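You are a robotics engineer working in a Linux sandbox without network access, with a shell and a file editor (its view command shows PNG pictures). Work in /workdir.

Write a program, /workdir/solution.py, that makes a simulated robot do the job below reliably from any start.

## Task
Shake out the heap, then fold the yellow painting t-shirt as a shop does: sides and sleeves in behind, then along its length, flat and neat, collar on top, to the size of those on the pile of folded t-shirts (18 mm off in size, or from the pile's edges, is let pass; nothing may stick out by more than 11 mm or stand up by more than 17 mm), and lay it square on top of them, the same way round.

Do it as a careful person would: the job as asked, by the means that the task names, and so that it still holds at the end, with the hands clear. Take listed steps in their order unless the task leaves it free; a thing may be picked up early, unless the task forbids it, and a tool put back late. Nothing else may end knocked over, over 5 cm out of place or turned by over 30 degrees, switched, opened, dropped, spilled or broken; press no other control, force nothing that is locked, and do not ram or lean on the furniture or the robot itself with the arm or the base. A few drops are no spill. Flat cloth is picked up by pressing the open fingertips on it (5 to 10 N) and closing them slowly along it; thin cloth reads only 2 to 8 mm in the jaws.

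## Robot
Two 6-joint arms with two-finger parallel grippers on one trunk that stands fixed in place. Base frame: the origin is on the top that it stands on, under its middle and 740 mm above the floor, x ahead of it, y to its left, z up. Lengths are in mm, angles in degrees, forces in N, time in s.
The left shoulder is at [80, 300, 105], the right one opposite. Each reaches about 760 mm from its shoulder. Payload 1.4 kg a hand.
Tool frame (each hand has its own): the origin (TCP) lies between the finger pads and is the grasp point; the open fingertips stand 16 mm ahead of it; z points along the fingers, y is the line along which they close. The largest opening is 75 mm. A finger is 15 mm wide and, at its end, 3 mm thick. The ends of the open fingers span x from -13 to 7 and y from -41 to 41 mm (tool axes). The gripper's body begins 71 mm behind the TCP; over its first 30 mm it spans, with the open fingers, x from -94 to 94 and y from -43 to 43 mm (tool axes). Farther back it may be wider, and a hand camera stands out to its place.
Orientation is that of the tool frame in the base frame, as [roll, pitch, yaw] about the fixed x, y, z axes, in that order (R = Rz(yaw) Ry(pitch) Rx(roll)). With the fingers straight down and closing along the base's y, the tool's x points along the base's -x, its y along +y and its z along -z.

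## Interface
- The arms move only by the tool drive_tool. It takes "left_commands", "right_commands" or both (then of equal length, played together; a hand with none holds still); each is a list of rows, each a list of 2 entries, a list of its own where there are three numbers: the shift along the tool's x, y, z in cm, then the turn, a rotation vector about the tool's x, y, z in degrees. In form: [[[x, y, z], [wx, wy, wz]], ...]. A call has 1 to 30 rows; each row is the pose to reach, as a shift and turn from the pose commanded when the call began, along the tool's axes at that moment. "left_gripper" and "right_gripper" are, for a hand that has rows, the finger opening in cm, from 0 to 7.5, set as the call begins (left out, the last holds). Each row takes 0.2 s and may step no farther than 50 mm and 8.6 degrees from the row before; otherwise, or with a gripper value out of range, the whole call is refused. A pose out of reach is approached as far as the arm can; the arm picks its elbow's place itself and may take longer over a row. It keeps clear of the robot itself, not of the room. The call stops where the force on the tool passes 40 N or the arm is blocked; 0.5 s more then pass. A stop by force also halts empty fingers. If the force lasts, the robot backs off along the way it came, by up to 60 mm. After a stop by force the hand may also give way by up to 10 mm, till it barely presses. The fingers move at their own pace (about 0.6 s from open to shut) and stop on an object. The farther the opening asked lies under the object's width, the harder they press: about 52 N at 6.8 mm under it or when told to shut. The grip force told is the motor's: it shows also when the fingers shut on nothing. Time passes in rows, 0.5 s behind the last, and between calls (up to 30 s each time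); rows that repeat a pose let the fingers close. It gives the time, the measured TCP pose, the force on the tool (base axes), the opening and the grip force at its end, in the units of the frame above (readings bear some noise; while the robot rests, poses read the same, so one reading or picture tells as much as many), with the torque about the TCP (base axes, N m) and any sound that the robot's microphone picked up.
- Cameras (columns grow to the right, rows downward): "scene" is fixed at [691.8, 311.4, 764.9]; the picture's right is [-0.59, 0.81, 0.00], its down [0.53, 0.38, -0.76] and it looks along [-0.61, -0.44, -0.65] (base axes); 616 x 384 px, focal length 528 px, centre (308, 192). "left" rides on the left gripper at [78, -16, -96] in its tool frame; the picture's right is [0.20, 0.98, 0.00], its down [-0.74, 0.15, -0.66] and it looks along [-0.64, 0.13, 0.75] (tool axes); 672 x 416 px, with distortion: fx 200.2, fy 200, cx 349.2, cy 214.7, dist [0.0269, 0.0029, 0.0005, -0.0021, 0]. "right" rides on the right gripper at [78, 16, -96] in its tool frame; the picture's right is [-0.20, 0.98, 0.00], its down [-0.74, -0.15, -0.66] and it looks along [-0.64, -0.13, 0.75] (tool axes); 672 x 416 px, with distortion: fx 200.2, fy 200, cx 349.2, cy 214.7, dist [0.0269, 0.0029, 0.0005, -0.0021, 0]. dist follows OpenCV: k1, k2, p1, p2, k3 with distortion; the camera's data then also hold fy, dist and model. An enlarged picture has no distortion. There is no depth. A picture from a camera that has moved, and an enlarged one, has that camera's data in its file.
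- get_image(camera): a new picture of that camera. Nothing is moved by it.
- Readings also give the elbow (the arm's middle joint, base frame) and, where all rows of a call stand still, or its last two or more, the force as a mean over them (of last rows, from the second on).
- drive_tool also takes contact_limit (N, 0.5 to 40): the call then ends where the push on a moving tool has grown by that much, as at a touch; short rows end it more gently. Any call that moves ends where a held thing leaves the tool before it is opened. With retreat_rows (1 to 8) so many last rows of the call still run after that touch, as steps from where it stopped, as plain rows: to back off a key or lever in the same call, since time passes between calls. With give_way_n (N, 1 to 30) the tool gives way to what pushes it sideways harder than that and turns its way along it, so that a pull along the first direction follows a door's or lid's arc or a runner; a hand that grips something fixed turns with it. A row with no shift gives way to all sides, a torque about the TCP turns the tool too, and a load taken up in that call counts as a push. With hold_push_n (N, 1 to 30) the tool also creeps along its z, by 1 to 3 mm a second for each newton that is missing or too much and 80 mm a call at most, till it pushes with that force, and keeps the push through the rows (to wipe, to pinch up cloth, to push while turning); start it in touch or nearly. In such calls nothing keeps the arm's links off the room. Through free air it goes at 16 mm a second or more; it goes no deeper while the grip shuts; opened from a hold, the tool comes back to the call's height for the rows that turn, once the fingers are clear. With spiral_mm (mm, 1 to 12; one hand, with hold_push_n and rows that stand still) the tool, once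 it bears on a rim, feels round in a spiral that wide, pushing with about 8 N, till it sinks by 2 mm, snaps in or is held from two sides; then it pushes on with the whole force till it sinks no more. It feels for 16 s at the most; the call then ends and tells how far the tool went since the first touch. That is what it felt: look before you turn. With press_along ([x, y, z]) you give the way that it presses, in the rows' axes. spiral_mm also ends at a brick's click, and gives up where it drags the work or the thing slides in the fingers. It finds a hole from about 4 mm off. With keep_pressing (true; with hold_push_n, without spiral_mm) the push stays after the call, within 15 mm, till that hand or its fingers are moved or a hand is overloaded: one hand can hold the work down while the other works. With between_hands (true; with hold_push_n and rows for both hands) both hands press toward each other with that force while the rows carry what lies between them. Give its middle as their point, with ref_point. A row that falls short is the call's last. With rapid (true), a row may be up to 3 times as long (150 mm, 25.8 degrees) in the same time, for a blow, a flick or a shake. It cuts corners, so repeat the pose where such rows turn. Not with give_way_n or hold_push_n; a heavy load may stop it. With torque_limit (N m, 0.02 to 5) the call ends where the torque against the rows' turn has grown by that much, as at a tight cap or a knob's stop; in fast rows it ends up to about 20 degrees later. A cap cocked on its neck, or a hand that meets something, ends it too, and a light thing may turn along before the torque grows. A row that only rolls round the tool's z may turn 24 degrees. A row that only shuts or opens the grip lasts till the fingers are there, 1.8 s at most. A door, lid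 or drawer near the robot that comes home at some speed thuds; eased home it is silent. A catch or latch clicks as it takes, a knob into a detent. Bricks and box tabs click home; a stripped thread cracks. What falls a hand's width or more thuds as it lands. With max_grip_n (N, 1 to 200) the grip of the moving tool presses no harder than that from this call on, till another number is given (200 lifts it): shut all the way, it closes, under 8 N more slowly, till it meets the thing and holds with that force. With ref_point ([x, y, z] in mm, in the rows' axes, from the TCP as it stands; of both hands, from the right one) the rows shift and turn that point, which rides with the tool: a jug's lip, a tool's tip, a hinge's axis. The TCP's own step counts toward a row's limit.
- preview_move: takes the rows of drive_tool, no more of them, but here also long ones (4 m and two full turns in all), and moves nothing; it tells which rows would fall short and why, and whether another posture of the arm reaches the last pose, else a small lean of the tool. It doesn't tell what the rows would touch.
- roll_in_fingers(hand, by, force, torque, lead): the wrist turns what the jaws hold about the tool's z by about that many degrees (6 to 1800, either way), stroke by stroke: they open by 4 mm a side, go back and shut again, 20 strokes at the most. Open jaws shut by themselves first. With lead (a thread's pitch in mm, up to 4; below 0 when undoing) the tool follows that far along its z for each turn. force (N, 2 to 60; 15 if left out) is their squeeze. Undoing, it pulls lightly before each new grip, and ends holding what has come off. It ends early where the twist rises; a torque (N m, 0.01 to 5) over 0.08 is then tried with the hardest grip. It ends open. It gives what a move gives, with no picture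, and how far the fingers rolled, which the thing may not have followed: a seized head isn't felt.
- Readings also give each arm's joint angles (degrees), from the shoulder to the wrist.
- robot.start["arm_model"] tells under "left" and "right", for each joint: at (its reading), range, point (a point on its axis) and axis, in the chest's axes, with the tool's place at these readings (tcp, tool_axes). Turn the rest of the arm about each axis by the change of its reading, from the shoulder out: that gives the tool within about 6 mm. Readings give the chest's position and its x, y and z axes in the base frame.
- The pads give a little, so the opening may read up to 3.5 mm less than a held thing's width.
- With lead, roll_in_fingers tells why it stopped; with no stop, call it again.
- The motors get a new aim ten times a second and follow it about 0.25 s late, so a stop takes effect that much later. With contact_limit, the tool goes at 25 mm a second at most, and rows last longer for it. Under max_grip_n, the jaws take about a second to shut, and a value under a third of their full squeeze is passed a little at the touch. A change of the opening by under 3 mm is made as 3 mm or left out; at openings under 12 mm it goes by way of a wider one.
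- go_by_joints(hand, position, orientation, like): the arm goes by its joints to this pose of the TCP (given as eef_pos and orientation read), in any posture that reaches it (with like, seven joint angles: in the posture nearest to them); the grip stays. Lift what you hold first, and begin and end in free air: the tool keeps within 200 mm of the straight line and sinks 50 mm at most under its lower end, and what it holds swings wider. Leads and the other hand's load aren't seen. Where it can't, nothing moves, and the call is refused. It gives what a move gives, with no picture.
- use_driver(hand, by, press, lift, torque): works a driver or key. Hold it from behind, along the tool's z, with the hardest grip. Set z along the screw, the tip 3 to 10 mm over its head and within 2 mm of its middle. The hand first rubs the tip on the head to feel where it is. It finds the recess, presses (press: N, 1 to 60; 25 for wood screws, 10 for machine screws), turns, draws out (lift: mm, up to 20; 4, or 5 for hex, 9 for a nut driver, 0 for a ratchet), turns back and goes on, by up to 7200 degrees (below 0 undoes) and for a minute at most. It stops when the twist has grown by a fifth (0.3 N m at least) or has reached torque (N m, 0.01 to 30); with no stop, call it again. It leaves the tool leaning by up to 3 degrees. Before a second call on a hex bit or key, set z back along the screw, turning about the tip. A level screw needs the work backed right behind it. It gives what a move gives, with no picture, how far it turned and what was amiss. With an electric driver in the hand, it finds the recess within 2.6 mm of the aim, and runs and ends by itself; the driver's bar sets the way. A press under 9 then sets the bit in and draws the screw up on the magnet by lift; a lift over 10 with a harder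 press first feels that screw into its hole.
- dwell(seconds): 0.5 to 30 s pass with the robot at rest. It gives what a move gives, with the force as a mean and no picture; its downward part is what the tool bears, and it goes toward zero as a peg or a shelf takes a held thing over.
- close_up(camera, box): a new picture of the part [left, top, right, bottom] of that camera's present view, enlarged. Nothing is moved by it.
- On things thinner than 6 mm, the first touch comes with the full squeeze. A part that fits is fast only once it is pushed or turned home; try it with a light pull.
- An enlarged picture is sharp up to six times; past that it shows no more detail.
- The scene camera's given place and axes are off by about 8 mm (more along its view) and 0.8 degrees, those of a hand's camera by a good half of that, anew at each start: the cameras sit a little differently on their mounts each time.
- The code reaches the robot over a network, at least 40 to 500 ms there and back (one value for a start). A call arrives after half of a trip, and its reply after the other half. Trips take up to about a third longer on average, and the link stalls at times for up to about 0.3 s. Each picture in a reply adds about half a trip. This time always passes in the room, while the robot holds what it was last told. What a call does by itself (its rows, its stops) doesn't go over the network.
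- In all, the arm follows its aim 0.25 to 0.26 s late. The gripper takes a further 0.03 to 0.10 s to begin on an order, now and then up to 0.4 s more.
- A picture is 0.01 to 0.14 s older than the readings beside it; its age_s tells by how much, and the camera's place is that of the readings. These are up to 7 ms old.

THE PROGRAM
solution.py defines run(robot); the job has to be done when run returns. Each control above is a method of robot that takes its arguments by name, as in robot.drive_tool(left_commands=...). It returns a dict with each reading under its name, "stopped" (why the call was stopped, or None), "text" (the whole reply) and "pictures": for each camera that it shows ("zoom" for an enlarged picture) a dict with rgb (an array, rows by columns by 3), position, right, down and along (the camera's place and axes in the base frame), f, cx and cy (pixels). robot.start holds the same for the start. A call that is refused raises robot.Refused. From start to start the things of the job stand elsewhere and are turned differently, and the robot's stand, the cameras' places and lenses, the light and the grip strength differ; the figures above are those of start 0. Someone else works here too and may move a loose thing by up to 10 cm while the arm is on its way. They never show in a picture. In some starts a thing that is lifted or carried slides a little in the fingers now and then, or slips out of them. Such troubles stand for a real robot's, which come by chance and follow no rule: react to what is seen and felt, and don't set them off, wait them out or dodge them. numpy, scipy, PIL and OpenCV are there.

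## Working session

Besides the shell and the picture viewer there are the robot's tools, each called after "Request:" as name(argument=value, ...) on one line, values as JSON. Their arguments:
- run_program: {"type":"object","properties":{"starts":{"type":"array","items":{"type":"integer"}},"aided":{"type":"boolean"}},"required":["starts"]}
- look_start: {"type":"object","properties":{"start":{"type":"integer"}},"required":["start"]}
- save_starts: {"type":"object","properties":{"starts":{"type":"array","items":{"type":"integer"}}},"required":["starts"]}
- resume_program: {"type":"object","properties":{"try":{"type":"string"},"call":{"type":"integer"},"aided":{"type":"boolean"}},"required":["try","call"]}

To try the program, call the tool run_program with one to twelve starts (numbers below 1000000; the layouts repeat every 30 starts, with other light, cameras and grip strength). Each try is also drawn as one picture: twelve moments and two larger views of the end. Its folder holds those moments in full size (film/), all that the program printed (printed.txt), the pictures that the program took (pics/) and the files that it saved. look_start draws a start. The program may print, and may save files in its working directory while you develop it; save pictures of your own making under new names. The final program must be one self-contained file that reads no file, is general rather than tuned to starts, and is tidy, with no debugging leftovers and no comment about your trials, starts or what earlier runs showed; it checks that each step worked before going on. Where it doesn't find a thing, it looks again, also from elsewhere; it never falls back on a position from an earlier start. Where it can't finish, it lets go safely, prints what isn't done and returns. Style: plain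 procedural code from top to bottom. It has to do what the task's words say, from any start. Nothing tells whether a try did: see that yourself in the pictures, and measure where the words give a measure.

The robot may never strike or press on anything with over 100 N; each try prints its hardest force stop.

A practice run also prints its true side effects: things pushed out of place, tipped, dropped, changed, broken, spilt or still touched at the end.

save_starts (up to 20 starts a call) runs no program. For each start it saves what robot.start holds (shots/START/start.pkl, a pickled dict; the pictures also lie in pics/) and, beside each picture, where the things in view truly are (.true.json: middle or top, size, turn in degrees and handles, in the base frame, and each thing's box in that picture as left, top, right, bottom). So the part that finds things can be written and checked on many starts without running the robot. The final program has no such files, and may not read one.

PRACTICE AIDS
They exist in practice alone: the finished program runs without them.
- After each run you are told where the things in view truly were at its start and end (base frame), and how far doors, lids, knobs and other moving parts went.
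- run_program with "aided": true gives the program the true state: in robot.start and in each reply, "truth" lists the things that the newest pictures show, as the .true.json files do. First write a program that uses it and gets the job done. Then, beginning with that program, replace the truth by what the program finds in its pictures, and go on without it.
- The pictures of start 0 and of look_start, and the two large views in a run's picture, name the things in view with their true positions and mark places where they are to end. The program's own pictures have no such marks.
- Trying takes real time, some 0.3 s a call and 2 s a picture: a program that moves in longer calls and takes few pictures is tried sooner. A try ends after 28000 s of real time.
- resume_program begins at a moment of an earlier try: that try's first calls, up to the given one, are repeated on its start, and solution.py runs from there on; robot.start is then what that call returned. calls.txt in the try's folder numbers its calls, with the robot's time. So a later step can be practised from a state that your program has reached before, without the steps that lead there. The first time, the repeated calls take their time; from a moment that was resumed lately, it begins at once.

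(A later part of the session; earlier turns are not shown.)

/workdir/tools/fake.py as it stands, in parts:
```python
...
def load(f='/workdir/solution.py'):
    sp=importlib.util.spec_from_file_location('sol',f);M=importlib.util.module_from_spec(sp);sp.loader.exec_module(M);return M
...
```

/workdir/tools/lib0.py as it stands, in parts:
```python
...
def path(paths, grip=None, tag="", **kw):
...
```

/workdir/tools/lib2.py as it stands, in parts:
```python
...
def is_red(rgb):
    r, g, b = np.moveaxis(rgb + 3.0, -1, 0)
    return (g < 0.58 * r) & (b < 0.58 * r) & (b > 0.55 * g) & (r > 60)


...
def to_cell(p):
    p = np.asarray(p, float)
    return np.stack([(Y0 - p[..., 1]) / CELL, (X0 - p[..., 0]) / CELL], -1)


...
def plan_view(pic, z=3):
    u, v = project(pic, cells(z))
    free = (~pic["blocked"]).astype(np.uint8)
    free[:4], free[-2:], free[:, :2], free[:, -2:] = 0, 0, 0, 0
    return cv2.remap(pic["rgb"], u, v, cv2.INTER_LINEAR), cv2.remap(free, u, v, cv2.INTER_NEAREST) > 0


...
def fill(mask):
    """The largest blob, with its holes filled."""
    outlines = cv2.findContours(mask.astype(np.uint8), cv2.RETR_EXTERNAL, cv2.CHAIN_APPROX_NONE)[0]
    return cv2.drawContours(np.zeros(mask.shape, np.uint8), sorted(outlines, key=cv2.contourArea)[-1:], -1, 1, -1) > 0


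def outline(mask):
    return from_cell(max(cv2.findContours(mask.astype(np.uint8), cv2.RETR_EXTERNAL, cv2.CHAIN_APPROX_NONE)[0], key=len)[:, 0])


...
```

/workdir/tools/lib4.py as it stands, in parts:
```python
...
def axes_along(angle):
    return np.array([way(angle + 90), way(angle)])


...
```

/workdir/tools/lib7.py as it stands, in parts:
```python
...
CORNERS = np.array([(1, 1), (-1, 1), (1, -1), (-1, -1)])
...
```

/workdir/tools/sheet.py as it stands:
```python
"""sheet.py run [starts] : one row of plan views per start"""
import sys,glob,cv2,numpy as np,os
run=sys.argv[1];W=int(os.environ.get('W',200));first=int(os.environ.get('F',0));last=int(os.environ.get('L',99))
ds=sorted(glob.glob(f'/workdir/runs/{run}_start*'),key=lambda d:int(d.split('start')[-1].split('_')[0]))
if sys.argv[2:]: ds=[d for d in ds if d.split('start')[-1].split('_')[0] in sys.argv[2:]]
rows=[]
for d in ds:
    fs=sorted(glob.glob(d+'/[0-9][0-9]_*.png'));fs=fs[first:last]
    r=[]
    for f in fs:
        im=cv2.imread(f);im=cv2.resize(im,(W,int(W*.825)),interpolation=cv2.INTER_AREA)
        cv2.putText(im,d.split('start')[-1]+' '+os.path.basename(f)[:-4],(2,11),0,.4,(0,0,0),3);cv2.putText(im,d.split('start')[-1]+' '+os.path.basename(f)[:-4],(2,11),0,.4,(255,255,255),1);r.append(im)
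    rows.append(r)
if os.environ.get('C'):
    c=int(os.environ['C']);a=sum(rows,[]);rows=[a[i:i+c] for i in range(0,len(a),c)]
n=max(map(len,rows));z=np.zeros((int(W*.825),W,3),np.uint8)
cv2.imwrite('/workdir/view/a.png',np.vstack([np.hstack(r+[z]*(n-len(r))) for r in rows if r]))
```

View /workdir/view/a.png

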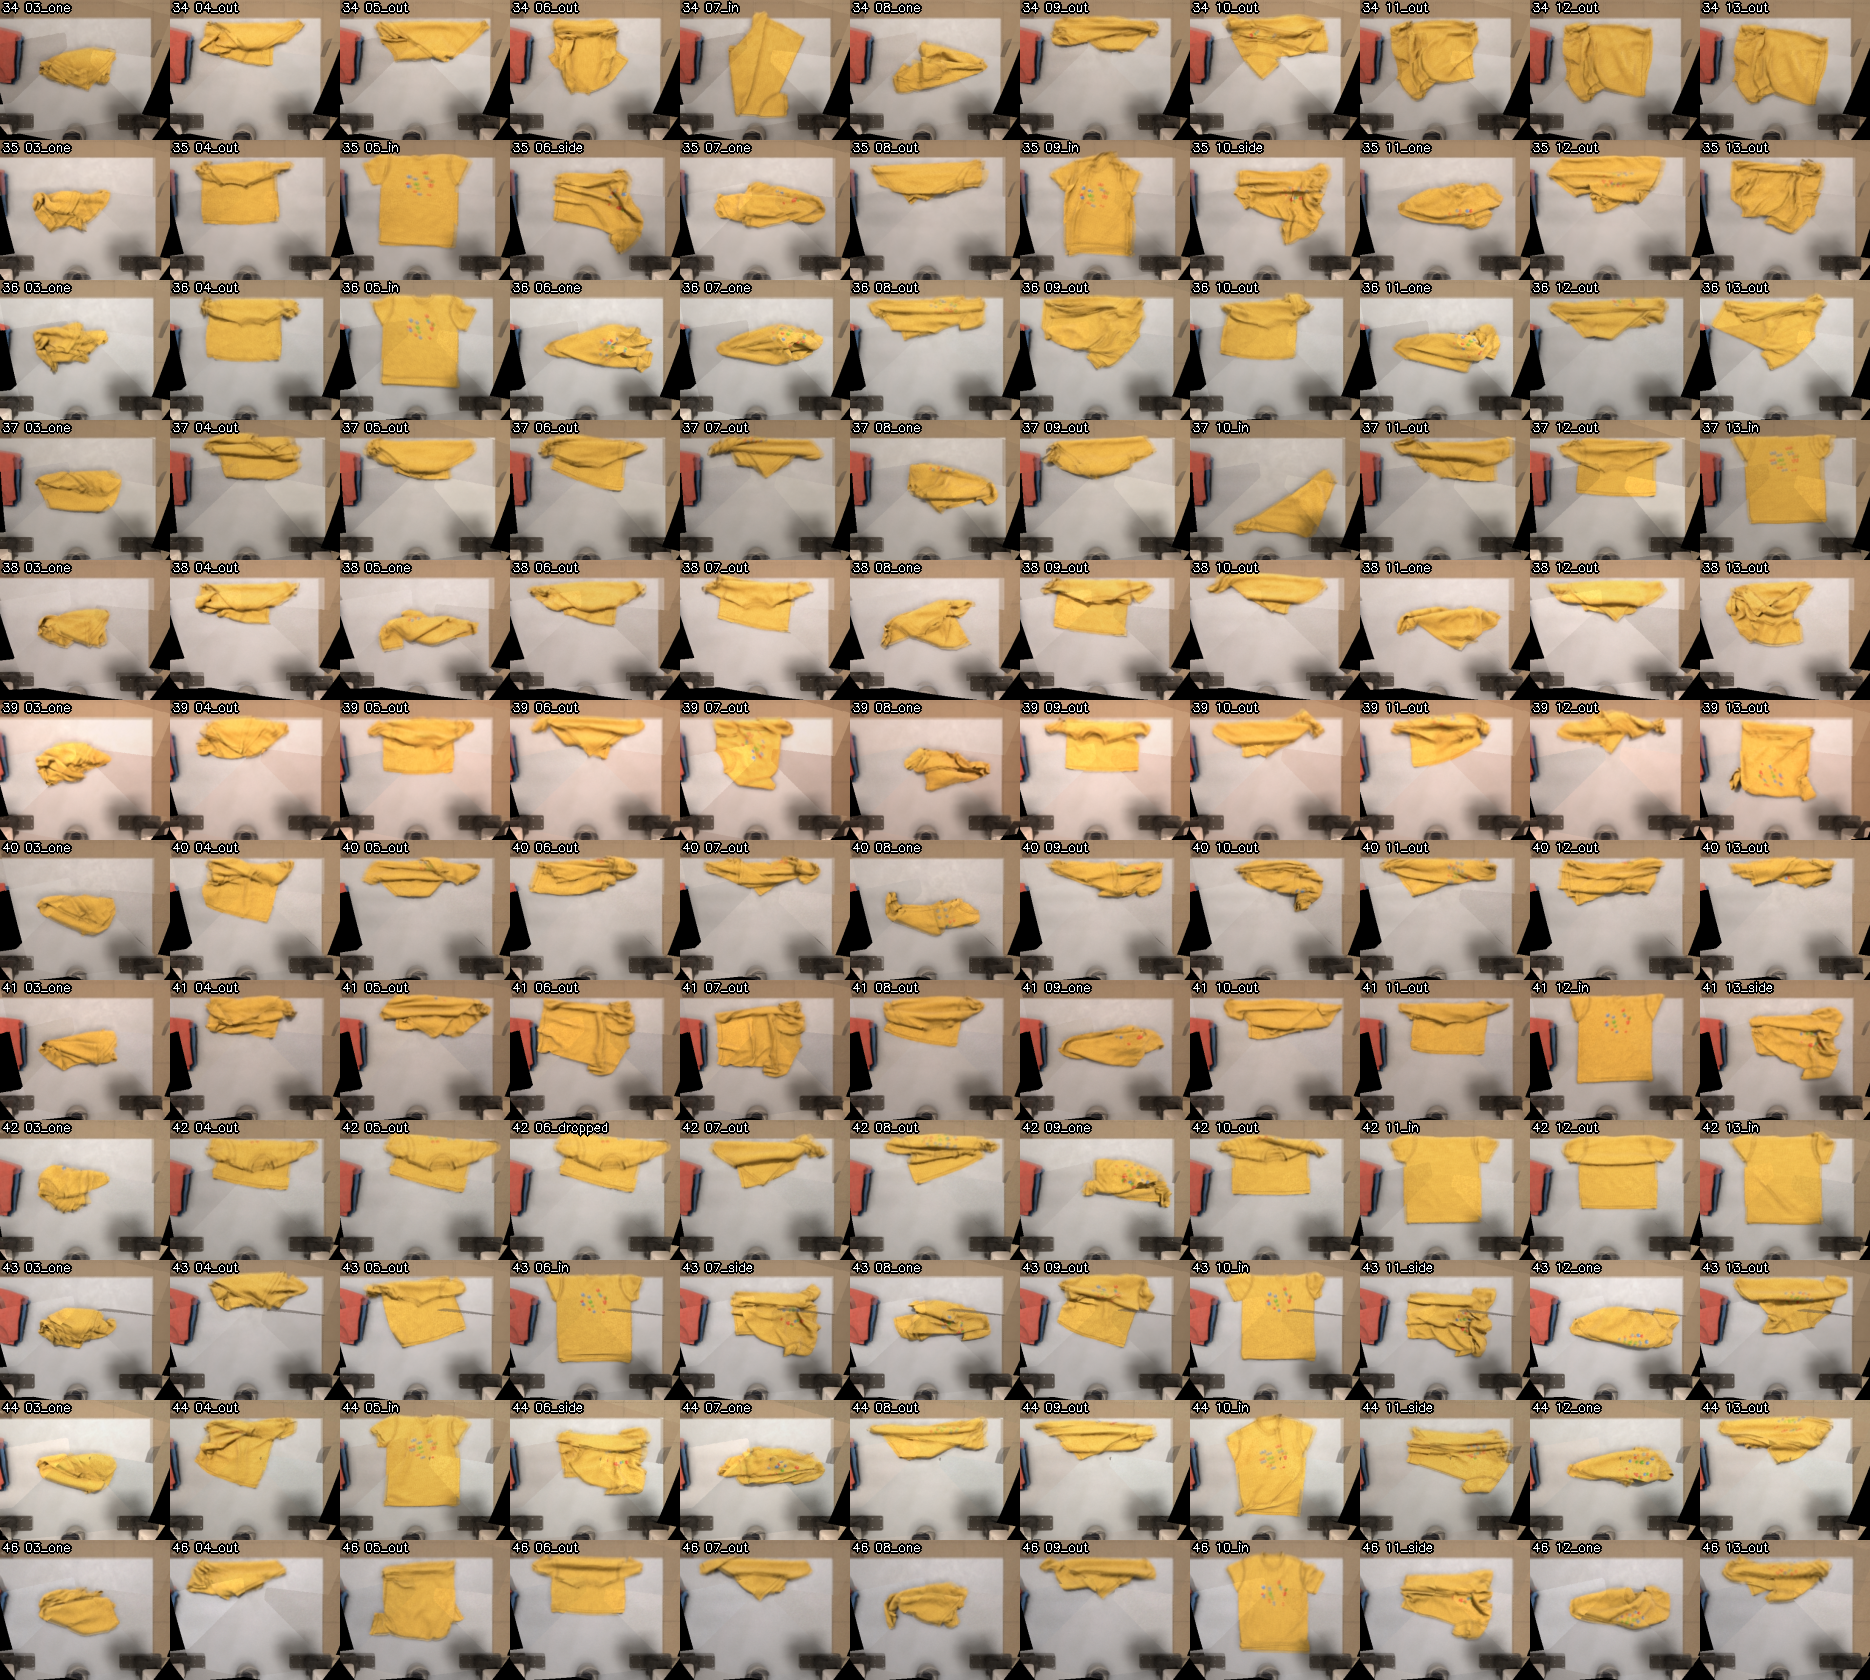

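```bash
cd /workdir; grep -n "def spread_out" -A62 runs/021_start30/solution.py; sed -n 1,60p runs/023_start37/log.txt | cut -c1-220
```

```text
579:def spread_out(grips, hem_chance, left_limit=999):
580-    """Lifts the shirt by two places, draws it taut, shakes it and drags it out on the table; tells how it was laid.
581-
582-    Held by the hem it is laid toward the robot, else away from it."""
583-    swivel = swivel_of(grips)
584-    yaws = {h: hand_yaw(h, p, jaw, swivel) for h, (p, jaw) in grips.items()}
585-    got = pinch({h: (p, ori(yaws[h])) for h, (p, jaw) in grips.items()})
586-    half, y, lay = np.linalg.norm(grips["left"][0] - grips["right"][0]) / 2 - 10, -25, "out"
587-    yaws = {h: np.clip(yaws[h] + swivel, *limits) for h, limits in zip(HANDS, ((-70, 45), (-45, 70)))}
588-
589-    def pair(x, z):
590-        x = max(x, 60 + np.sqrt(max((138 + z / 6) ** 2 - (300 - abs(y) - half) ** 2, 0)))
591-        return {h: (np.array([x, y + s * half, z]), ori(max(yaws[h], base_az(h, [x, y]) - 90))) for h, s in zip(HANDS, (1, -1))}
592-
593-    def both():
594-        return all(holds(h) for h in HANDS)
595-    if got:
596-        move({h: (np.r_[grips[h][0], 60], true_turn(h)) for h in HANDS}, grip=0, step=45, tag="lift")
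597-    if not both() and hem_chance > 0.3 and max(abs(fingertips(h)[2]) for h in HANDS) < 90 and not S.get("missed"):
598-        S["missed"] = True
599-        move({h: (np.r_[grips[h][0], 12], true_turn(h)) for h in HANDS}, step=45, tag="back")
600-        let_go(HANDS)
601-        return "missed"
602-    S["missed"] = False
603-    if both():
604-        move(pair(340, 200), pair(380, 380), step=48, swing=8.2, tag="up")
605-    while both() and lag() < 12 and half < 250:
606-        half = min(half + (20 if hem_chance > 0.3 and half < 180 else 28), 265)
607-        move(pair(380, 380), hold=1, tag="stretch")
608-    if both():
609-        half -= max(lag() - 8, 0) / 2
610-        lay = "in" if half < 200 and hem_chance > (0.15 if 152 < half < 182 else 0.5) else "out"
611-        if lay == "in":
612-            y = np.clip(S["pile_edge"] - 275, -75, -20)
613-        else:
614-            y = max(min(0, min(S["pile_edge"] - 45, left_limit) - half), half - 360)
615-        log("half", round(half), lay, round(y))
616-        move(pair(380, 440 if lay == "out" else 505), step=48, swing=8.2, tag="high")
617-        shake(HANDS)
618-    path = {"in": [(570, 490), (570, 330), (440, 150), (260, 70), (170, 40), (105, 8)],
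619-            "out": [(220, 420), (220, 330), (350, 150), (500, 8)]}[lay]
620-    if both():
621-        move(*[pair(*station) for station in path], step=48, swing=8.2, tag="lay")
622-    got = [h for h in HANDS if holds(h)]
623-    if len(got) == 1:
624-        hang_out(got[0])
625-        return "one"
626-    if got and lag() > 6:
627-        half -= lag() / 2
628-        move(pair(*path[-1]), tag="slack")
629-    S["held"] = {h: fingertips(h)[:2] for h in got}
630-    let_go(HANDS)
631-    return lay if got else "dropped"
632-
633-
634-def stand_aside(h):
635-    swing_to({h: np.array([-25., 0, 65, 70, 90, 0])}, grip=75, tag="aside")
636-
637-
638-def hang_out(h):
639-    """Lifts the shirt by one place, shakes it and drags it out across the table."""
640-    side = 1 if h == "left" else -1
641-    stand_aside(HANDS[h == "left"])
calib t=2.2/3 | l [440 345 351] e[ 1 -1  1]/0 tilt45 F[-2  0 -4] o75.0 g0 | r [ 441 -345  349] e[0 2 3]/0 tilt45 F[ 0  0 -2] o75.0 g0 c500 
calib t=5.7/11 | l [415 301 326] e[ 1 -1  0]/0 tilt45 F[-1  1 -3] o75.0 g0 | r [ 416 -300  326] e[0 0 0]/0 tilt45 F[2 0 2] o75.0 g0 c501 
calib t=9.2/18 | l [337 162 426] e[-1 -3  1]/0 tilt56 F[-2 -1 -1] o75.0 g0 | r [ 350 -162  395] e[-1  1  0]/0 tilt50 F[ 0  0 -2] o75.0 g0 c257 
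offsets left [ 0.7  3.   0.5  2.6 -0.5  0.4]
offsets right [ 0.7  2.2  3.   5.6 -0.1 -0.4]
aside t=12.8/25 | r [ 382 -448  327] e[ 0 -2 -1]/0 tilt45 F[-2  2 -4] o75.0 g0 c447 
pile t=14.8/28 | l [304 363 322] e[-3 -1  3]/0 tilt50 F[1 1 1] o75.0 g0 c466 
pile t=17.7/33 | l [479 565 293] e[ 1  0 -1]/1 tilt42 F[-3 -4 -3] o75.0 g0 c555 
PILE [365. 357.] -2.9 [206.6 233.6] true ([367.0, 352.0, 31.0], -3.0)
look t=20.8/39 | l [333 162 422] e[ 3 -3  5]/0 tilt56 F[1 0 1] o75.0 g0 | r [ 349 -164  394] e[0 3 1]/0 tilt50 F[ 1 -1  1] o75.0 g0 c260 
VIEW 2 heap area 0.15 t 20.8
   T [[250, 142, 2], [268, 66, 1], [147, 44, 1], [318, 122, 3]] [192, -30, 2] 0.17 128.0
aside t=24.5/45 | r [ 383 -448  326] e[ 0 -2  0]/0 tilt45 F[ 2 -1  5] o75.0 g0 c445 
over t=27.2/49 | l [298 157  94] e[ 0  1 -3]/0 tilt3 F[0 0 0] o46.0 g0 c417 
press t=29.0/63 | l [299 157  19] e[ 0  1 -4]/0 tilt3 F[ 2 -1 12] o45.9 g0 c418 
shut t=34.9/170 | l [296 158  19] e[ 3  0 -4]/1 tilt2 F[-2  0  7] o4.2 g15 c418 
up t=38.8/270 | l [ 313 -172  503] e[ 0 -3  5]/1 tilt93 F[-3  4 -4] o3.8 g14 c152 
shake t=41.3/328 | l [ 313 -175  506] e[1 0 2]/1 tilt94 F[-2  3 -5] o3.6 g14 c150 
lay t=45.4/426 | l [324 156  30] e[-4  4 -4]/0 tilt3 F[ 3 -2  1] o3.5 g12 c428 
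open t=46.8/450 | l [324 158  29] e[-4  2 -3]/0 tilt3 F[ 2 -2  0] o36.5 g0 c430 
off t=48.1/466 | l [326 154 103] e[-1  3 -3]/0 tilt3 F[-1  1 -2] o36.5 g0 c425 
look t=50.8/469 | l [338 162 429] e[-2 -3 -3]/0 tilt56 F[-2  0 -3] o75.0 g0 | r [ 351 -165  397] e[-2  3 -2]/0 tilt50 F[ 0  0 -1] o75.0 g0 c261 
VIEW 3 one area 0.34 t 50.8
   T [[353, 31, 2], [265, -55, 2], [378, -81, 1], [329, 106, 4]] [285, -65, 16] 0.32 50.0
grips 0.0 {'left': ([344, 172], -101), 'right': ([346, -186], 118)}
over t=54.8/477 | l [343 174  95] e[ 1 -1 -4]/0 tilt3 F[ 1 -1  1] o36.0 g0 | r [ 345 -184   91] e[ 1 -2  0]/0 tilt4 F[0 0 0] o36.0 g0 c241 
press t=56.5/500 | l [344 173  19] e[ 0  0 -4]/0 tilt3 F[3 0 9] o35.9 g0 | r [ 347 -185   18] e[-1 -1 -3]/0 tilt4 F[ 2  1 13] o36.0 g0 c241 
shut t=58.0/541 | l [343 170  20] e[ 1  2 -4]/1 tilt3 F[1 0 8] o2.9 g52 | r [ 345 -183   18] e[ 2 -3 -3]/2 tilt5 F[0 0 9] o2.0 g52 c239 
lift t=59.4/580 | l [345 169  75] e[-1  3  1]/1 tilt3 F[-1  1 -1] o2.9 g52 | r [ 347 -185   75] e[ 0 -1  1]/1 tilt4 F[-4 -1 -1] o2.0 g52 c240 
up t=61.9/626 | l [370 150 389] e[-1  0  2]/0 tilt50 F[-2 -1 -3] o2.7 g52 | r [ 365 -196  390] e[ 3 -1  1]/1 tilt50 F[1 1 4] o2.0 g52 c284 
stretch t=63.1/647 | l [371 174 391] e[-2  4 -1]/1 tilt50 F[ 2 -3  2] o2.9 g53 | r [ 366 -219  391] e[ 2 -4  0]/2 tilt50 F[1 3 2] o2.0 g52 c324 
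stretch t=64.5/666 | l [368 189 394] e[ 1 16 -3]/5 tilt51 F[ 2 -8  3] o2.9 g52 | r [ 368 -234  392] e[  0 -16  -1]/5 tilt51 F[0 8 2] o2.0 g52 c352 
half 213 out -11
high t=65.8/684 | l [364 197 450] e[ 3 11 -2]/4 tilt62 F[-2 -3 -5] o2.7 g52 | r [ 364 -215  446] e[  2 -10   1]/4 tilt61 F[1 3 1] o2.0 g52 c351 
shake t=68.3/722 | l [370 193 450] e[-3 15 -3]/3 tilt63 F[-1 -4 -3] o2.7 g52 | r [ 368 -220  449] e[-2 -6 -2]/4 tilt62 F[-1  5 -4] o2.0 g52 c351 
lay t=71.8/771 | l [492 193  43] e[-2  9 -2]/3 tilt5 F[-7 -2 -1] o2.7 g52 | r [ 492 -218   40] e[-2 -6  1]/2 tilt6 F[-8  2 -1] o2.0 g52 c302 
down t=72.9/789 | l [507 189  26] e[-2  9 -2]/3 tilt5 F[-7 -2  1] o2.7 g52 | r [ 503 -215   25] e[ 2 -5 -1]/2 tilt6 F[-8  1  3] o2.0 g52 c294 
open t=74.2/810 | l [506 196  24] e[-1  2  0]/1 tilt4 F[ 6 -2  2] o35.8 g0 | r [ 504 -220   24] e[1 0 0]/1 tilt5 F[5 2 5] o35.9 g0 c300 
off t=75.7/833 | l [505 194  93] e[-1  3  1]/0 tilt8 F[ 9 -1  2] o35.8 g0 | r [ 505 -221   93] e[-2  2  2]/0 tilt7 F[-5  0 -2] o35.9 g0 c301 
look t=78.4/841 | l [336 158 425] e[0 1 1]/0 tilt56 F[-3 -1 -4] o74.8 g0 | r [ 346 -164  394] e[3 2 0]/0 tilt50 F[-1  1 -3] o74.9 g0 c255 
VIEW 4 out area 0.39 t 78.4
   T [[402, 40, 2], [408, -233, 2], [504, -240, 12], [502, 154, 8]] [511, -76, 40] 0.4 45.0
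grips 0.0 {'left': ([517, 170], -81), 'right': ([420, -217], 72)}
over t=82.8/849 | l [515 172  93] e[ 0 -1 -2]/0 tilt11 F[-6  1 -2] o35.8 g0 | r [ 423 -219   93] e[-2  2 -2]/0 tilt4 F[ 0 -1  2] o35.9 g0 c293 
press t=84.5/861 | l [518 170  22] e[ 0  0 -7]/0 tilt3 F[ 5  0 10] o35.6 g0 | r [ 418 -217   18] e[ 2  0 -3]/0 tilt4 F[ 4  0 10] o35.8 g0 c289 
shut t=86.6/899 | l [518 167  22] e[-1  4 -7]/1 tilt4 F[-6  2  6] o5.1 g52 | r [ 417 -216   18] e[ 3 -1 -4]/0 tilt4 F[2 0 8] o3.5 g52 c288 
lift t=87.9/934 | l [519 167  78] e[-3  3 -2]/1 tilt9 F[ 3 -1 -1] o4.9 g52 | r [ 419 -217   74] e[1 0 2]/0 tilt4 F[-4 -1 -1] o3.5 g52 c289 
up t=90.8/1008 | l [370 170 389] e[-1  0  2]/1 tilt48 F[ 3 -1  4] o4.8 g52 | r [ 366 -218  389] e[2 1 1]/1 tilt50 F[-2 -2 -4] o3.5 g52 c305 
stretch t=92.2/1031 | l [370 194 392] e[ 0  3 -1]/1 tilt49 F[ 1 -1  3] o4.8 g52 | r [ 366 -243  390] e[ 1 -1  1]/1 tilt50 F[-1  1 -2] o3.5 g52 c348 
stretch t=93.5/1054 | l [368 214 394] e[ 1 10 -3]/3 tilt49 F[ 0 -4 -4] o4.9 g52 | r [ 366 -260  390] e[  2 -11   0]/3 tilt50 F[3 5 5] o3.5 g52 c383 
half 240 out -37
high t=94.7/1081 | l [366 202 449] e[1 6 0]/2 tilt60 F[ 0 -2 -2] o4.8 g52 | r [ 364 -266  445] e[  2 -10   3]/3 tilt61 F[-2  3 -4] o3.5 g52 c376 
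shake t=97.3/1138 | l [367 201 446] e[0 7 2]/2 tilt60 F[-1 -4 -4] o4.8 g52 | r [ 362 -270  446] e[ 4 -6  1]/3 tilt61 F[ 0  3 -4] o3.5 g52 c379 
lay t=100.7/1204 | l [494 195  41] e[-4  8  0]/2 tilt5 F[-6 -1 -1] o4.5 g52 | r [ 489 -270   44] e[ 1 -6 -3]/2 tilt6 F[-7  2 -2] o3.5 g52 c360 
down t=101.8/1228 | l [508 191  28] e[-3  7 -4]/2 tilt4 F[-8 -1  1] o4.5 g52 | r [ 504 -266   26] e[ 1 -7 -2]/2 tilt6 F[-6  1 -1] o3.5 g52 c353 
open t=103.3/1249 | l [507 194  25] e[-2  4 -1]/1 tilt4 F[ 5 -1  3] o35.4 g0 | r [ 504 -272   25] e[ 1  0 -1]/1 tilt4 F[-3  0 -1] o35.5 g0 c357 
off t=104.6/1264 | l [508 192  94] e[-2  3  1]/0 tilt8 F[ 0  0 -1] o35.5 g0 | r [ 500 -272   95] e[3 0 0]/0 tilt7 F[8 0 1] o35.5 g0 c355 
look t=107.2/1271 | l [336 159 423] e[0 0 3]/0 tilt56 F[ 0 -1 -1] o74.5 g0 | r [ 348 -162  396] e[ 1  0 -1]/0 tilt50 F[2 0 3] o74.5 g0 c255 
VIEW 5 out area 0.35 t 107.2
   T [[377, -31, 16], [489, -265, 2], [368, -143, 1], [477, 202, 29]] [437, 117, 2] 0.37 45.0
```

```bash
cd /workdir; W=170 F=0 L=11 python3 tools/sheet.py 021; cp view/a.png view/b.png
```

```text
(no output)
```

View /workdir/view/b.png

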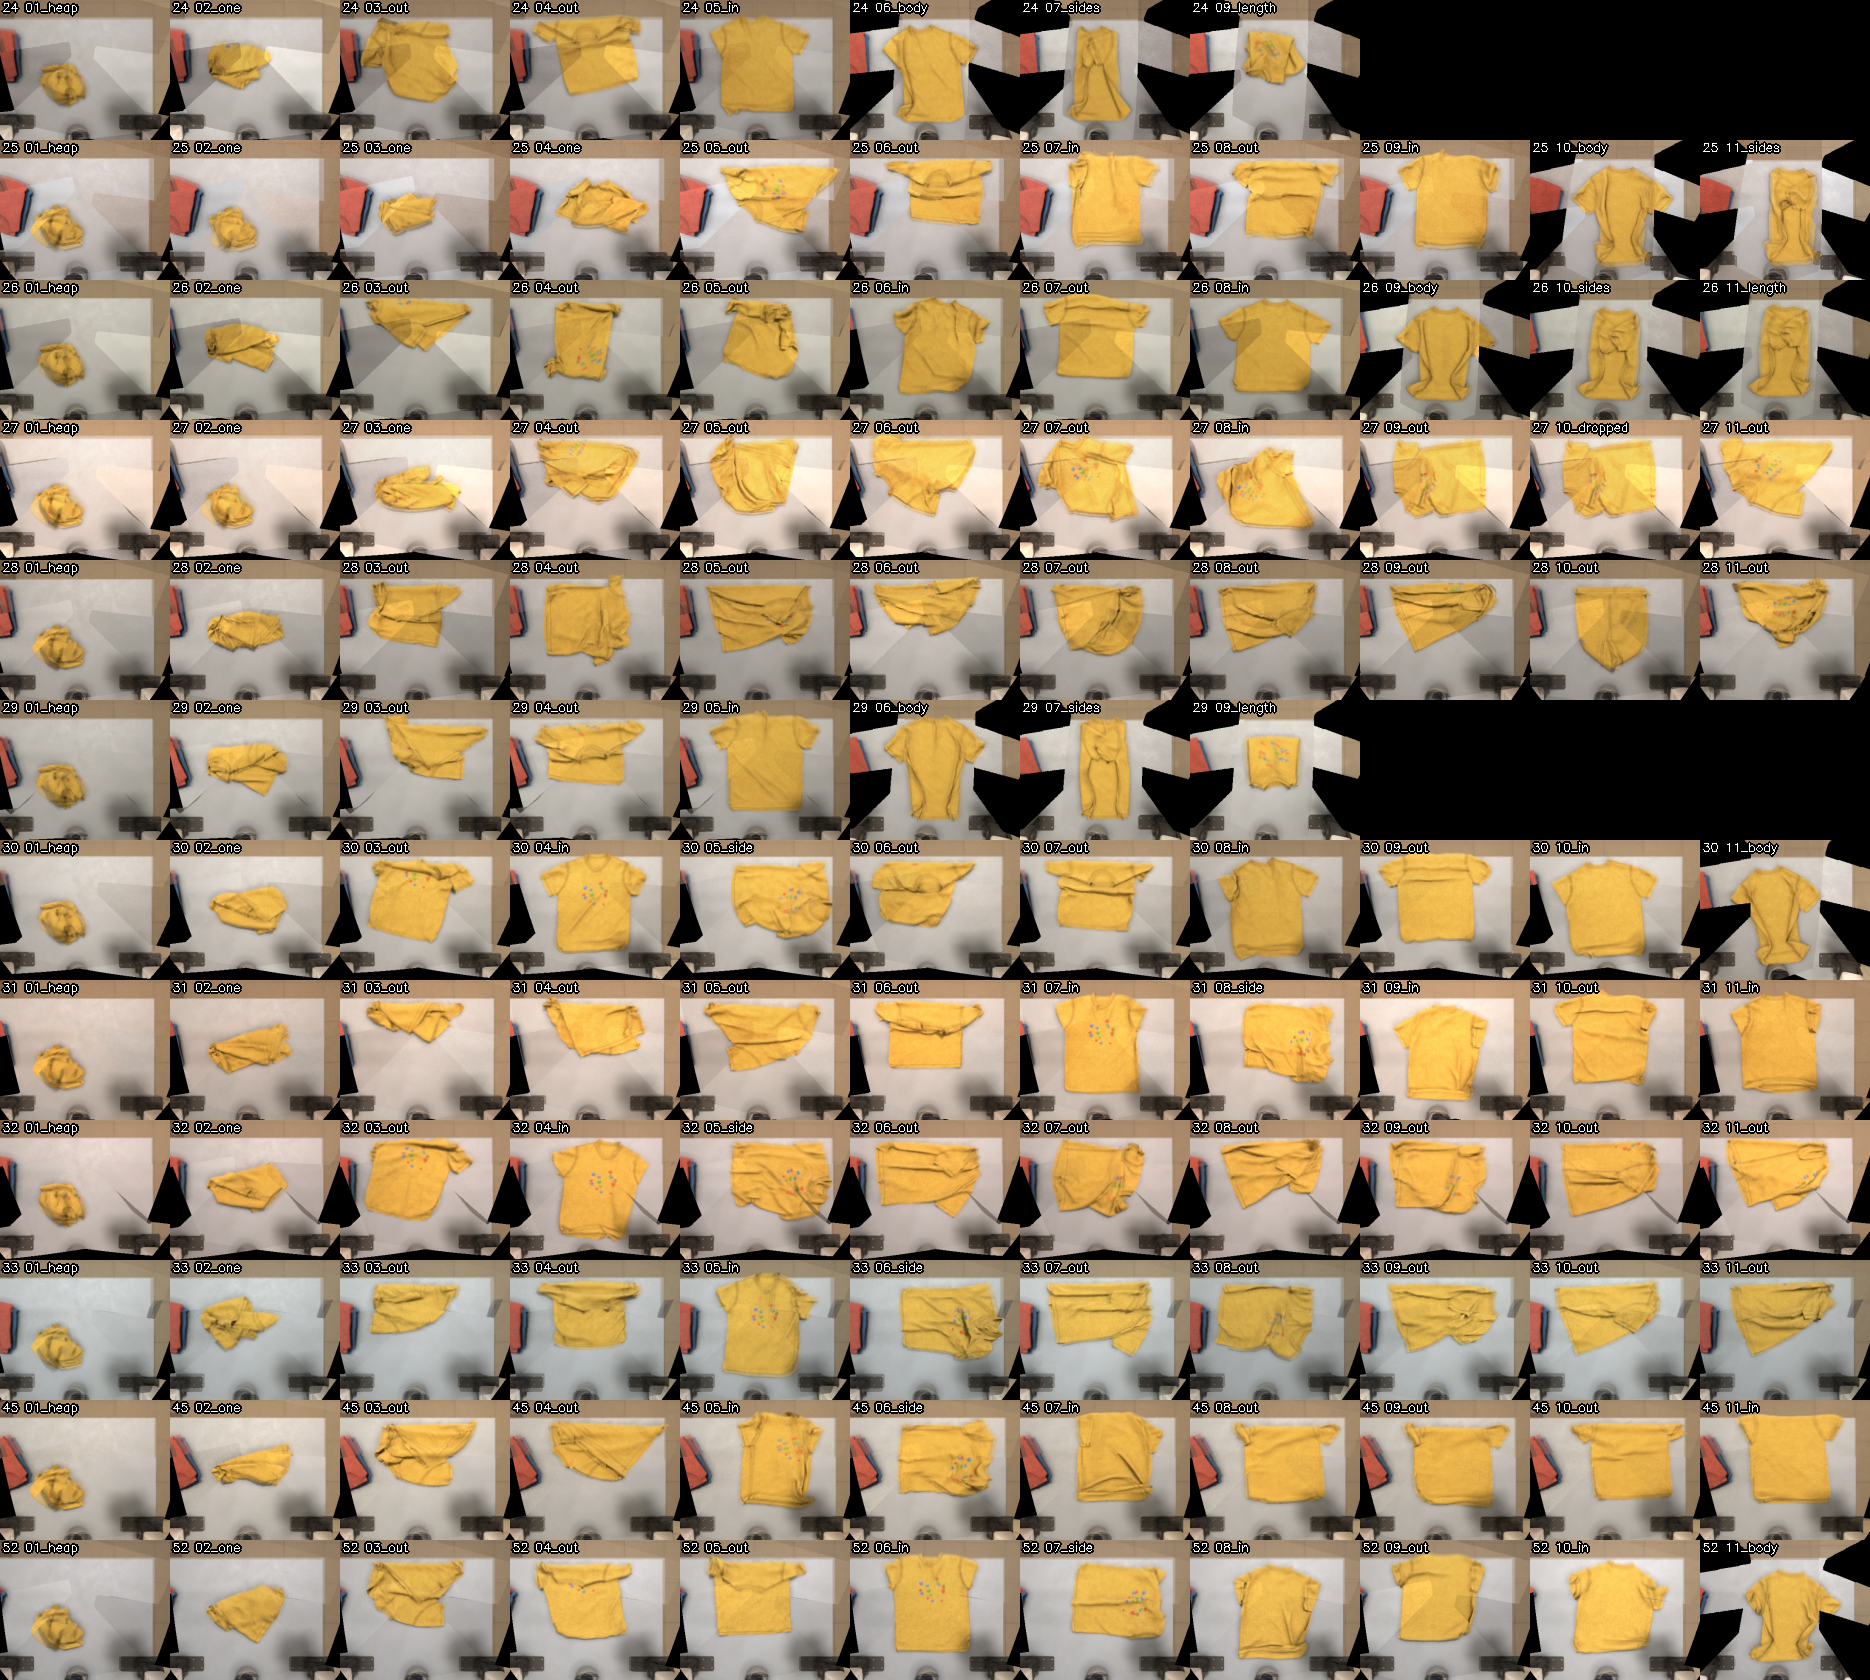

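```bash
cd /workdir; python3 - <<'E'
import sys,pickle,glob,numpy as np,cv2
sys.path.insert(0,'/workdir/tools');import fake
M=fake.load()
rows=[]
for s in (34,38,41,46):
    pics,T,box=pickle.load(open(f'runs/023_start{s}/01_pile.pkl','rb'))
    t=[x for x in T if 'red' in x['name']][0]
    print(t)
    r=[]
    for p in pics:
        r.append(cv2.resize(p['rgb'][...,::-1],(485,300)))
    for p in pics:
        rgb,free=M.plan_view(p,29)
        im=cv2.resize(rgb[...,::-1],None,fx=2,fy=2)
        c=np.array(t['centre'][:2]);ax=M.axes_along(t['yaw']-90)
        cv2.polylines(im,[np.int32(2*M.to_cell(c+(M.CORNERS[[0,1,3,2]]*[107.5,122])@ax))],True,(0,255,0),1)
        own=M.fill(M.is_red(rgb.astype(float))&free)
        cv2.polylines(im,[np.int32(2*M.to_cell(M.outline(own)))],True,(255,255,255),1)
        cv2.drawMarker(im,tuple(np.int32(2*M.to_cell(p['position']))),(0,0,0))
        r.append(cv2.getRectSubPix(im,(340,300),tuple(map(float,2*M.to_cell(c)))))
    rows.append(np.hstack(r))
cv2.imwrite('view/a.png',np.vstack(rows))
E
```

```text
{'name': 'folded red t-shirt', 'centre': [377.0, 358.0, 31.0], 'size': [215.0, 244.0, 21.0], 'yaw': 81.0, 'tilt': 0, 'foot_top_z': [21.0, 41.0]}
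{'name': 'folded red t-shirt', 'centre': [331.0, 463.0, 31.0], 'size': [215.0, 244.0, 21.0], 'yaw': 91.0, 'tilt': 0, 'foot_top_z': [21.0, 41.0]}
{'name': 'folded red t-shirt', 'centre': [336.0, 338.0, 31.0], 'size': [215.0, 244.0, 21.0], 'yaw': 88.0, 'tilt': 0, 'foot_top_z': [21.0, 41.0]}
{'name': 'folded red t-shirt', 'centre': [325.0, 445.0, 31.0], 'size': [215.0, 244.0, 21.0], 'yaw': 74.0, 'tilt': 0, 'foot_top_z': [21.0, 41.0]}
```

View /workdir/view/a.png

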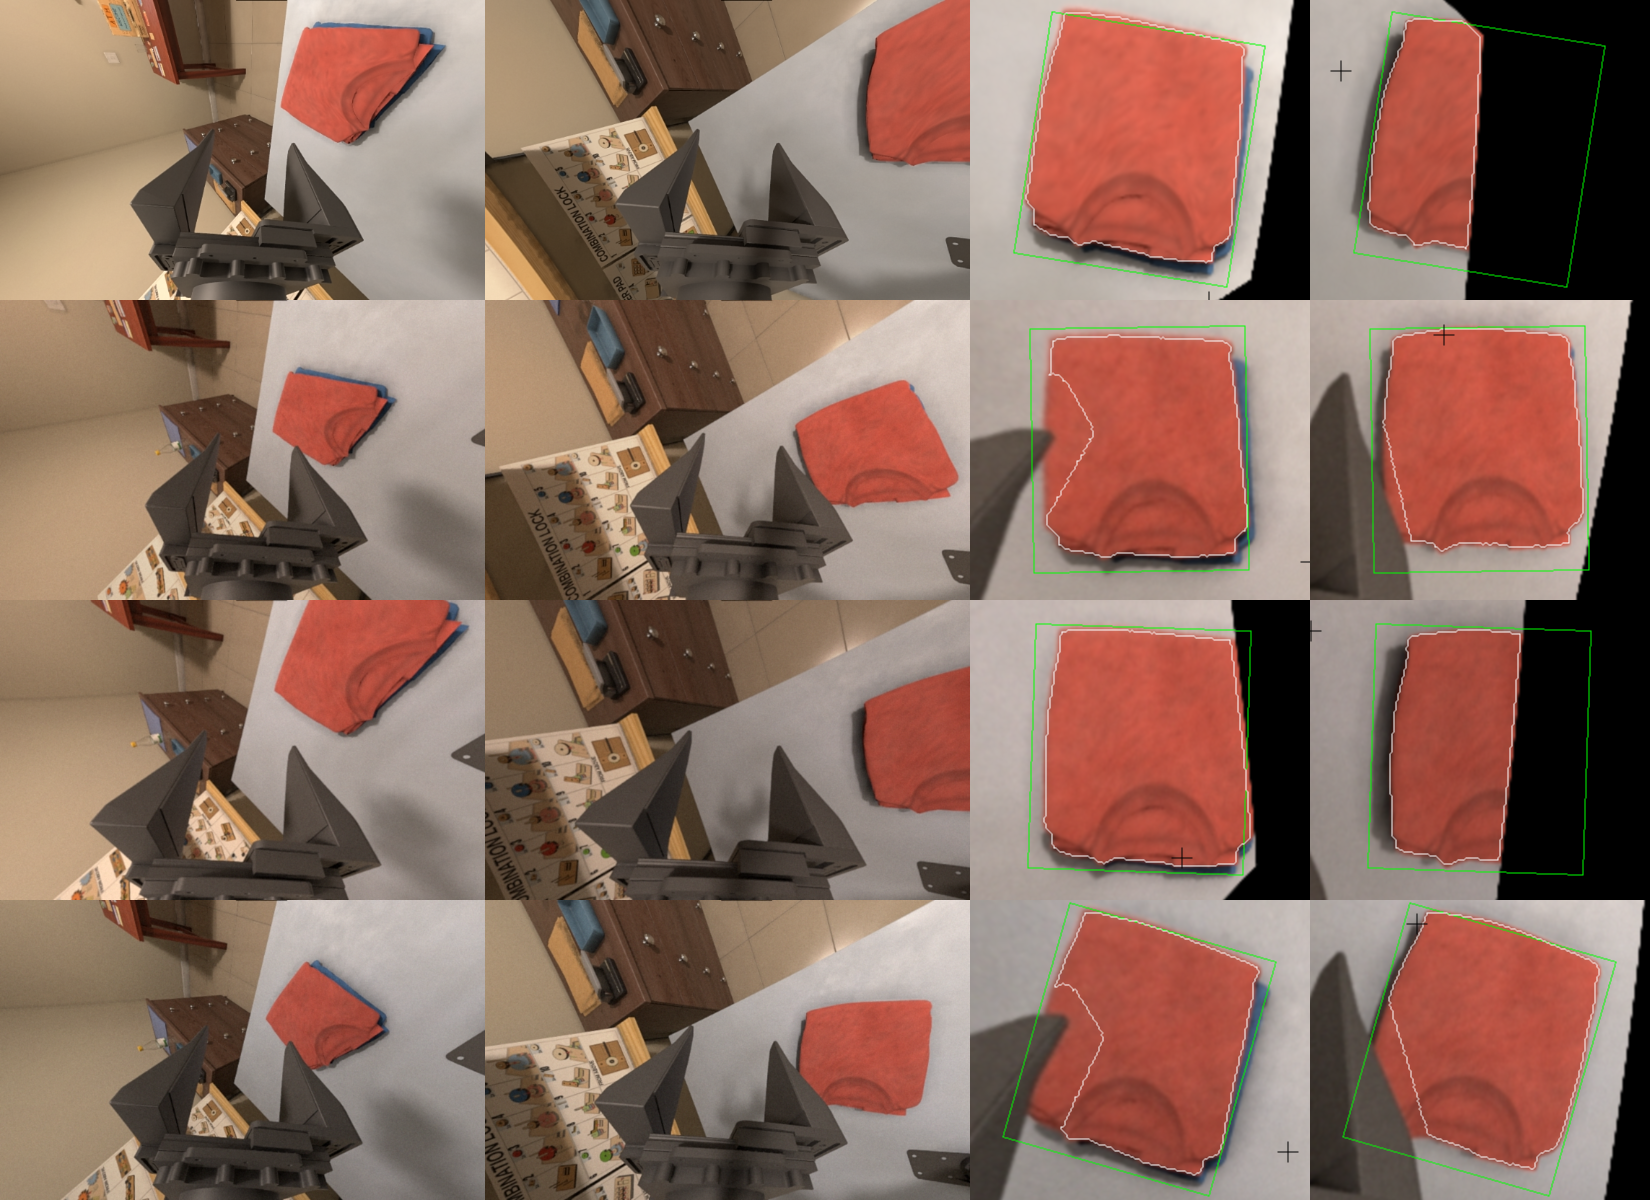

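```bash
cd /workdir; W=400 F=13 C=4 python3 tools/sheet.py 023 42; grep -n "flip\|arc t\|VIEW 1[5-9]\|VIEW 2\|   T " runs/023_start42/log.txt | tail -22 | cut -c1-170; cat tools/sv.py | head -50
```

```text
147:   T [[167, -209, 2], [159, 132, 8], [529, 204, 11], [542, -282, 7]] [571, -37, -57] 0.87 26.0
167:   T [[227, -230, 3], [228, 114, 9], [513, 183, 10], [534, -314, 8]] [576, -49, -47] 0.75 24.0
185:   T [[157, -211, 2], [158, 132, 17], [537, 197, 12], [543, -263, 8]] [575, -35, -52] 0.87 29.0
205:   T [[239, -228, 2], [225, 115, 12], [514, 197, 5], [530, -292, 9]] [575, -27, -46] 0.74 24.0
222:VIEW 15 in area 0.85 t 371.8
223:   T [[168, -216, 2], [159, 120, 3], [535, 201, 11], [547, -266, 8]] [577, -24, -56] 0.87 24.0
227:flip left out 172 at 62 fold 88 bite 6
231:arc t=382.9/3971 | l [217 -31  36] e[ 1 -2 -4]/1 tilt16 F[0 0 2] o2.2 g56 c169 
235:flip right out 173 at 62 fold 88 bite 6
239:arc t=396.1/4060 | r [217 -39  28] e[3 0 2]/1 tilt23 F[-1 -5  0] o1.6 g56 c218 
248:VIEW 16 body area 0.63 t 412.7
249:   T [[108, -138, 24], [91, -23, 30], [403, 177, 10], [399, -242, 10]] [535, -22, 2] 0.65 34.0
252:flip left out 215 at 360 fold 101 bite 6
256:arc t=424.2/4226 | l [428 -38  38] e[ 1  4 -6]/1 tilt18 F[ 1 -1  1] o1.9 g56 c270 
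260:VIEW 17 sleeve area 0.56 t 429.2
261:   T [[108, -138, 24], [100, -63, 11], [438, -34, 20], [399, -242, 10]] [534, -22, 2] 0.58 32.0
264:flip right out 207 at 317 fold 95 bite 6
268:arc t=442.1/4337 | r [384 -14  32] e[ 3  1 -1]/0 tilt20 F[-4 -6  0] o2.7 g56 c288 
272:VIEW 18 sides area 0.47 t 447.1
273:   T [[108, -138, 24], [100, -63, 11], [436, -34, 17], [390, -17, 26]] [534, -22, 2] 0.49 33.0
285:VIEW 19 length area 0.27 t 468.6
286:   T [[285, -108, 12], [292, -39, 10], [323, 48, 9], [369, -153, 1]] [237, -28, 2] 0.29 44.0
"""sv.py pkl... : stereo pictures (raw left zoom, plan, heights)"""
import sys,os;sys.path.insert(0,'/workdir/tools')
from st import *
out=[]
H=int(os.environ.get('H',330))
for f in sys.argv[1:]:
    (a,b),box,z0,pics=pickle.load(open(f,'rb'))
    lo=40 if z0>40 else 0
    z,s,col=sweep(a,b,box[1],box[3],box[3]-box[2],box[1]-box[0],zs=np.arange(lo-10,lo+80,1.5))
    im=paint(z,s,col,lo,lo+60);w=im.shape[1]//2
    x,y=np.meshgrid(box[1]-1.5*np.arange(im.shape[0]),box[3]-1.5*np.arange(w),indexing='ij')
    u,v=M.project(a if z0<40 else b,np.stack([x,y,0*x+z0],-1));im[:,:w]=cv2.remap((a if z0<40 else b)['rgb'],u,v,cv2.INTER_CUBIC)[...,::-1]
    im=cv2.resize(im,(int(im.shape[1]*H/im.shape[0]),H));t=f.split('runs/')[-1][:-4].replace('_start','/')
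    cv2.putText(im,t,(2,H-4),0,.4,(0,0,0),3);cv2.putText(im,t,(2,H-4),0,.4,(255,255,255),1);out.append(im)
rows=[[]]
for im in out:
    if sum(i.shape[1] for i in rows[-1])+im.shape[1]>int(os.environ.get('W',1600)): rows.append([])
    rows[-1].append(im)
rows=[np.hstack(r) for r in rows];W=max(r.shape[1] for r in rows)
cv2.imwrite('/workdir/view/a.png',np.vstack([np.pad(r,((0,0),(0,W-r.shape[1]),(0,0))) for r in rows]))
```

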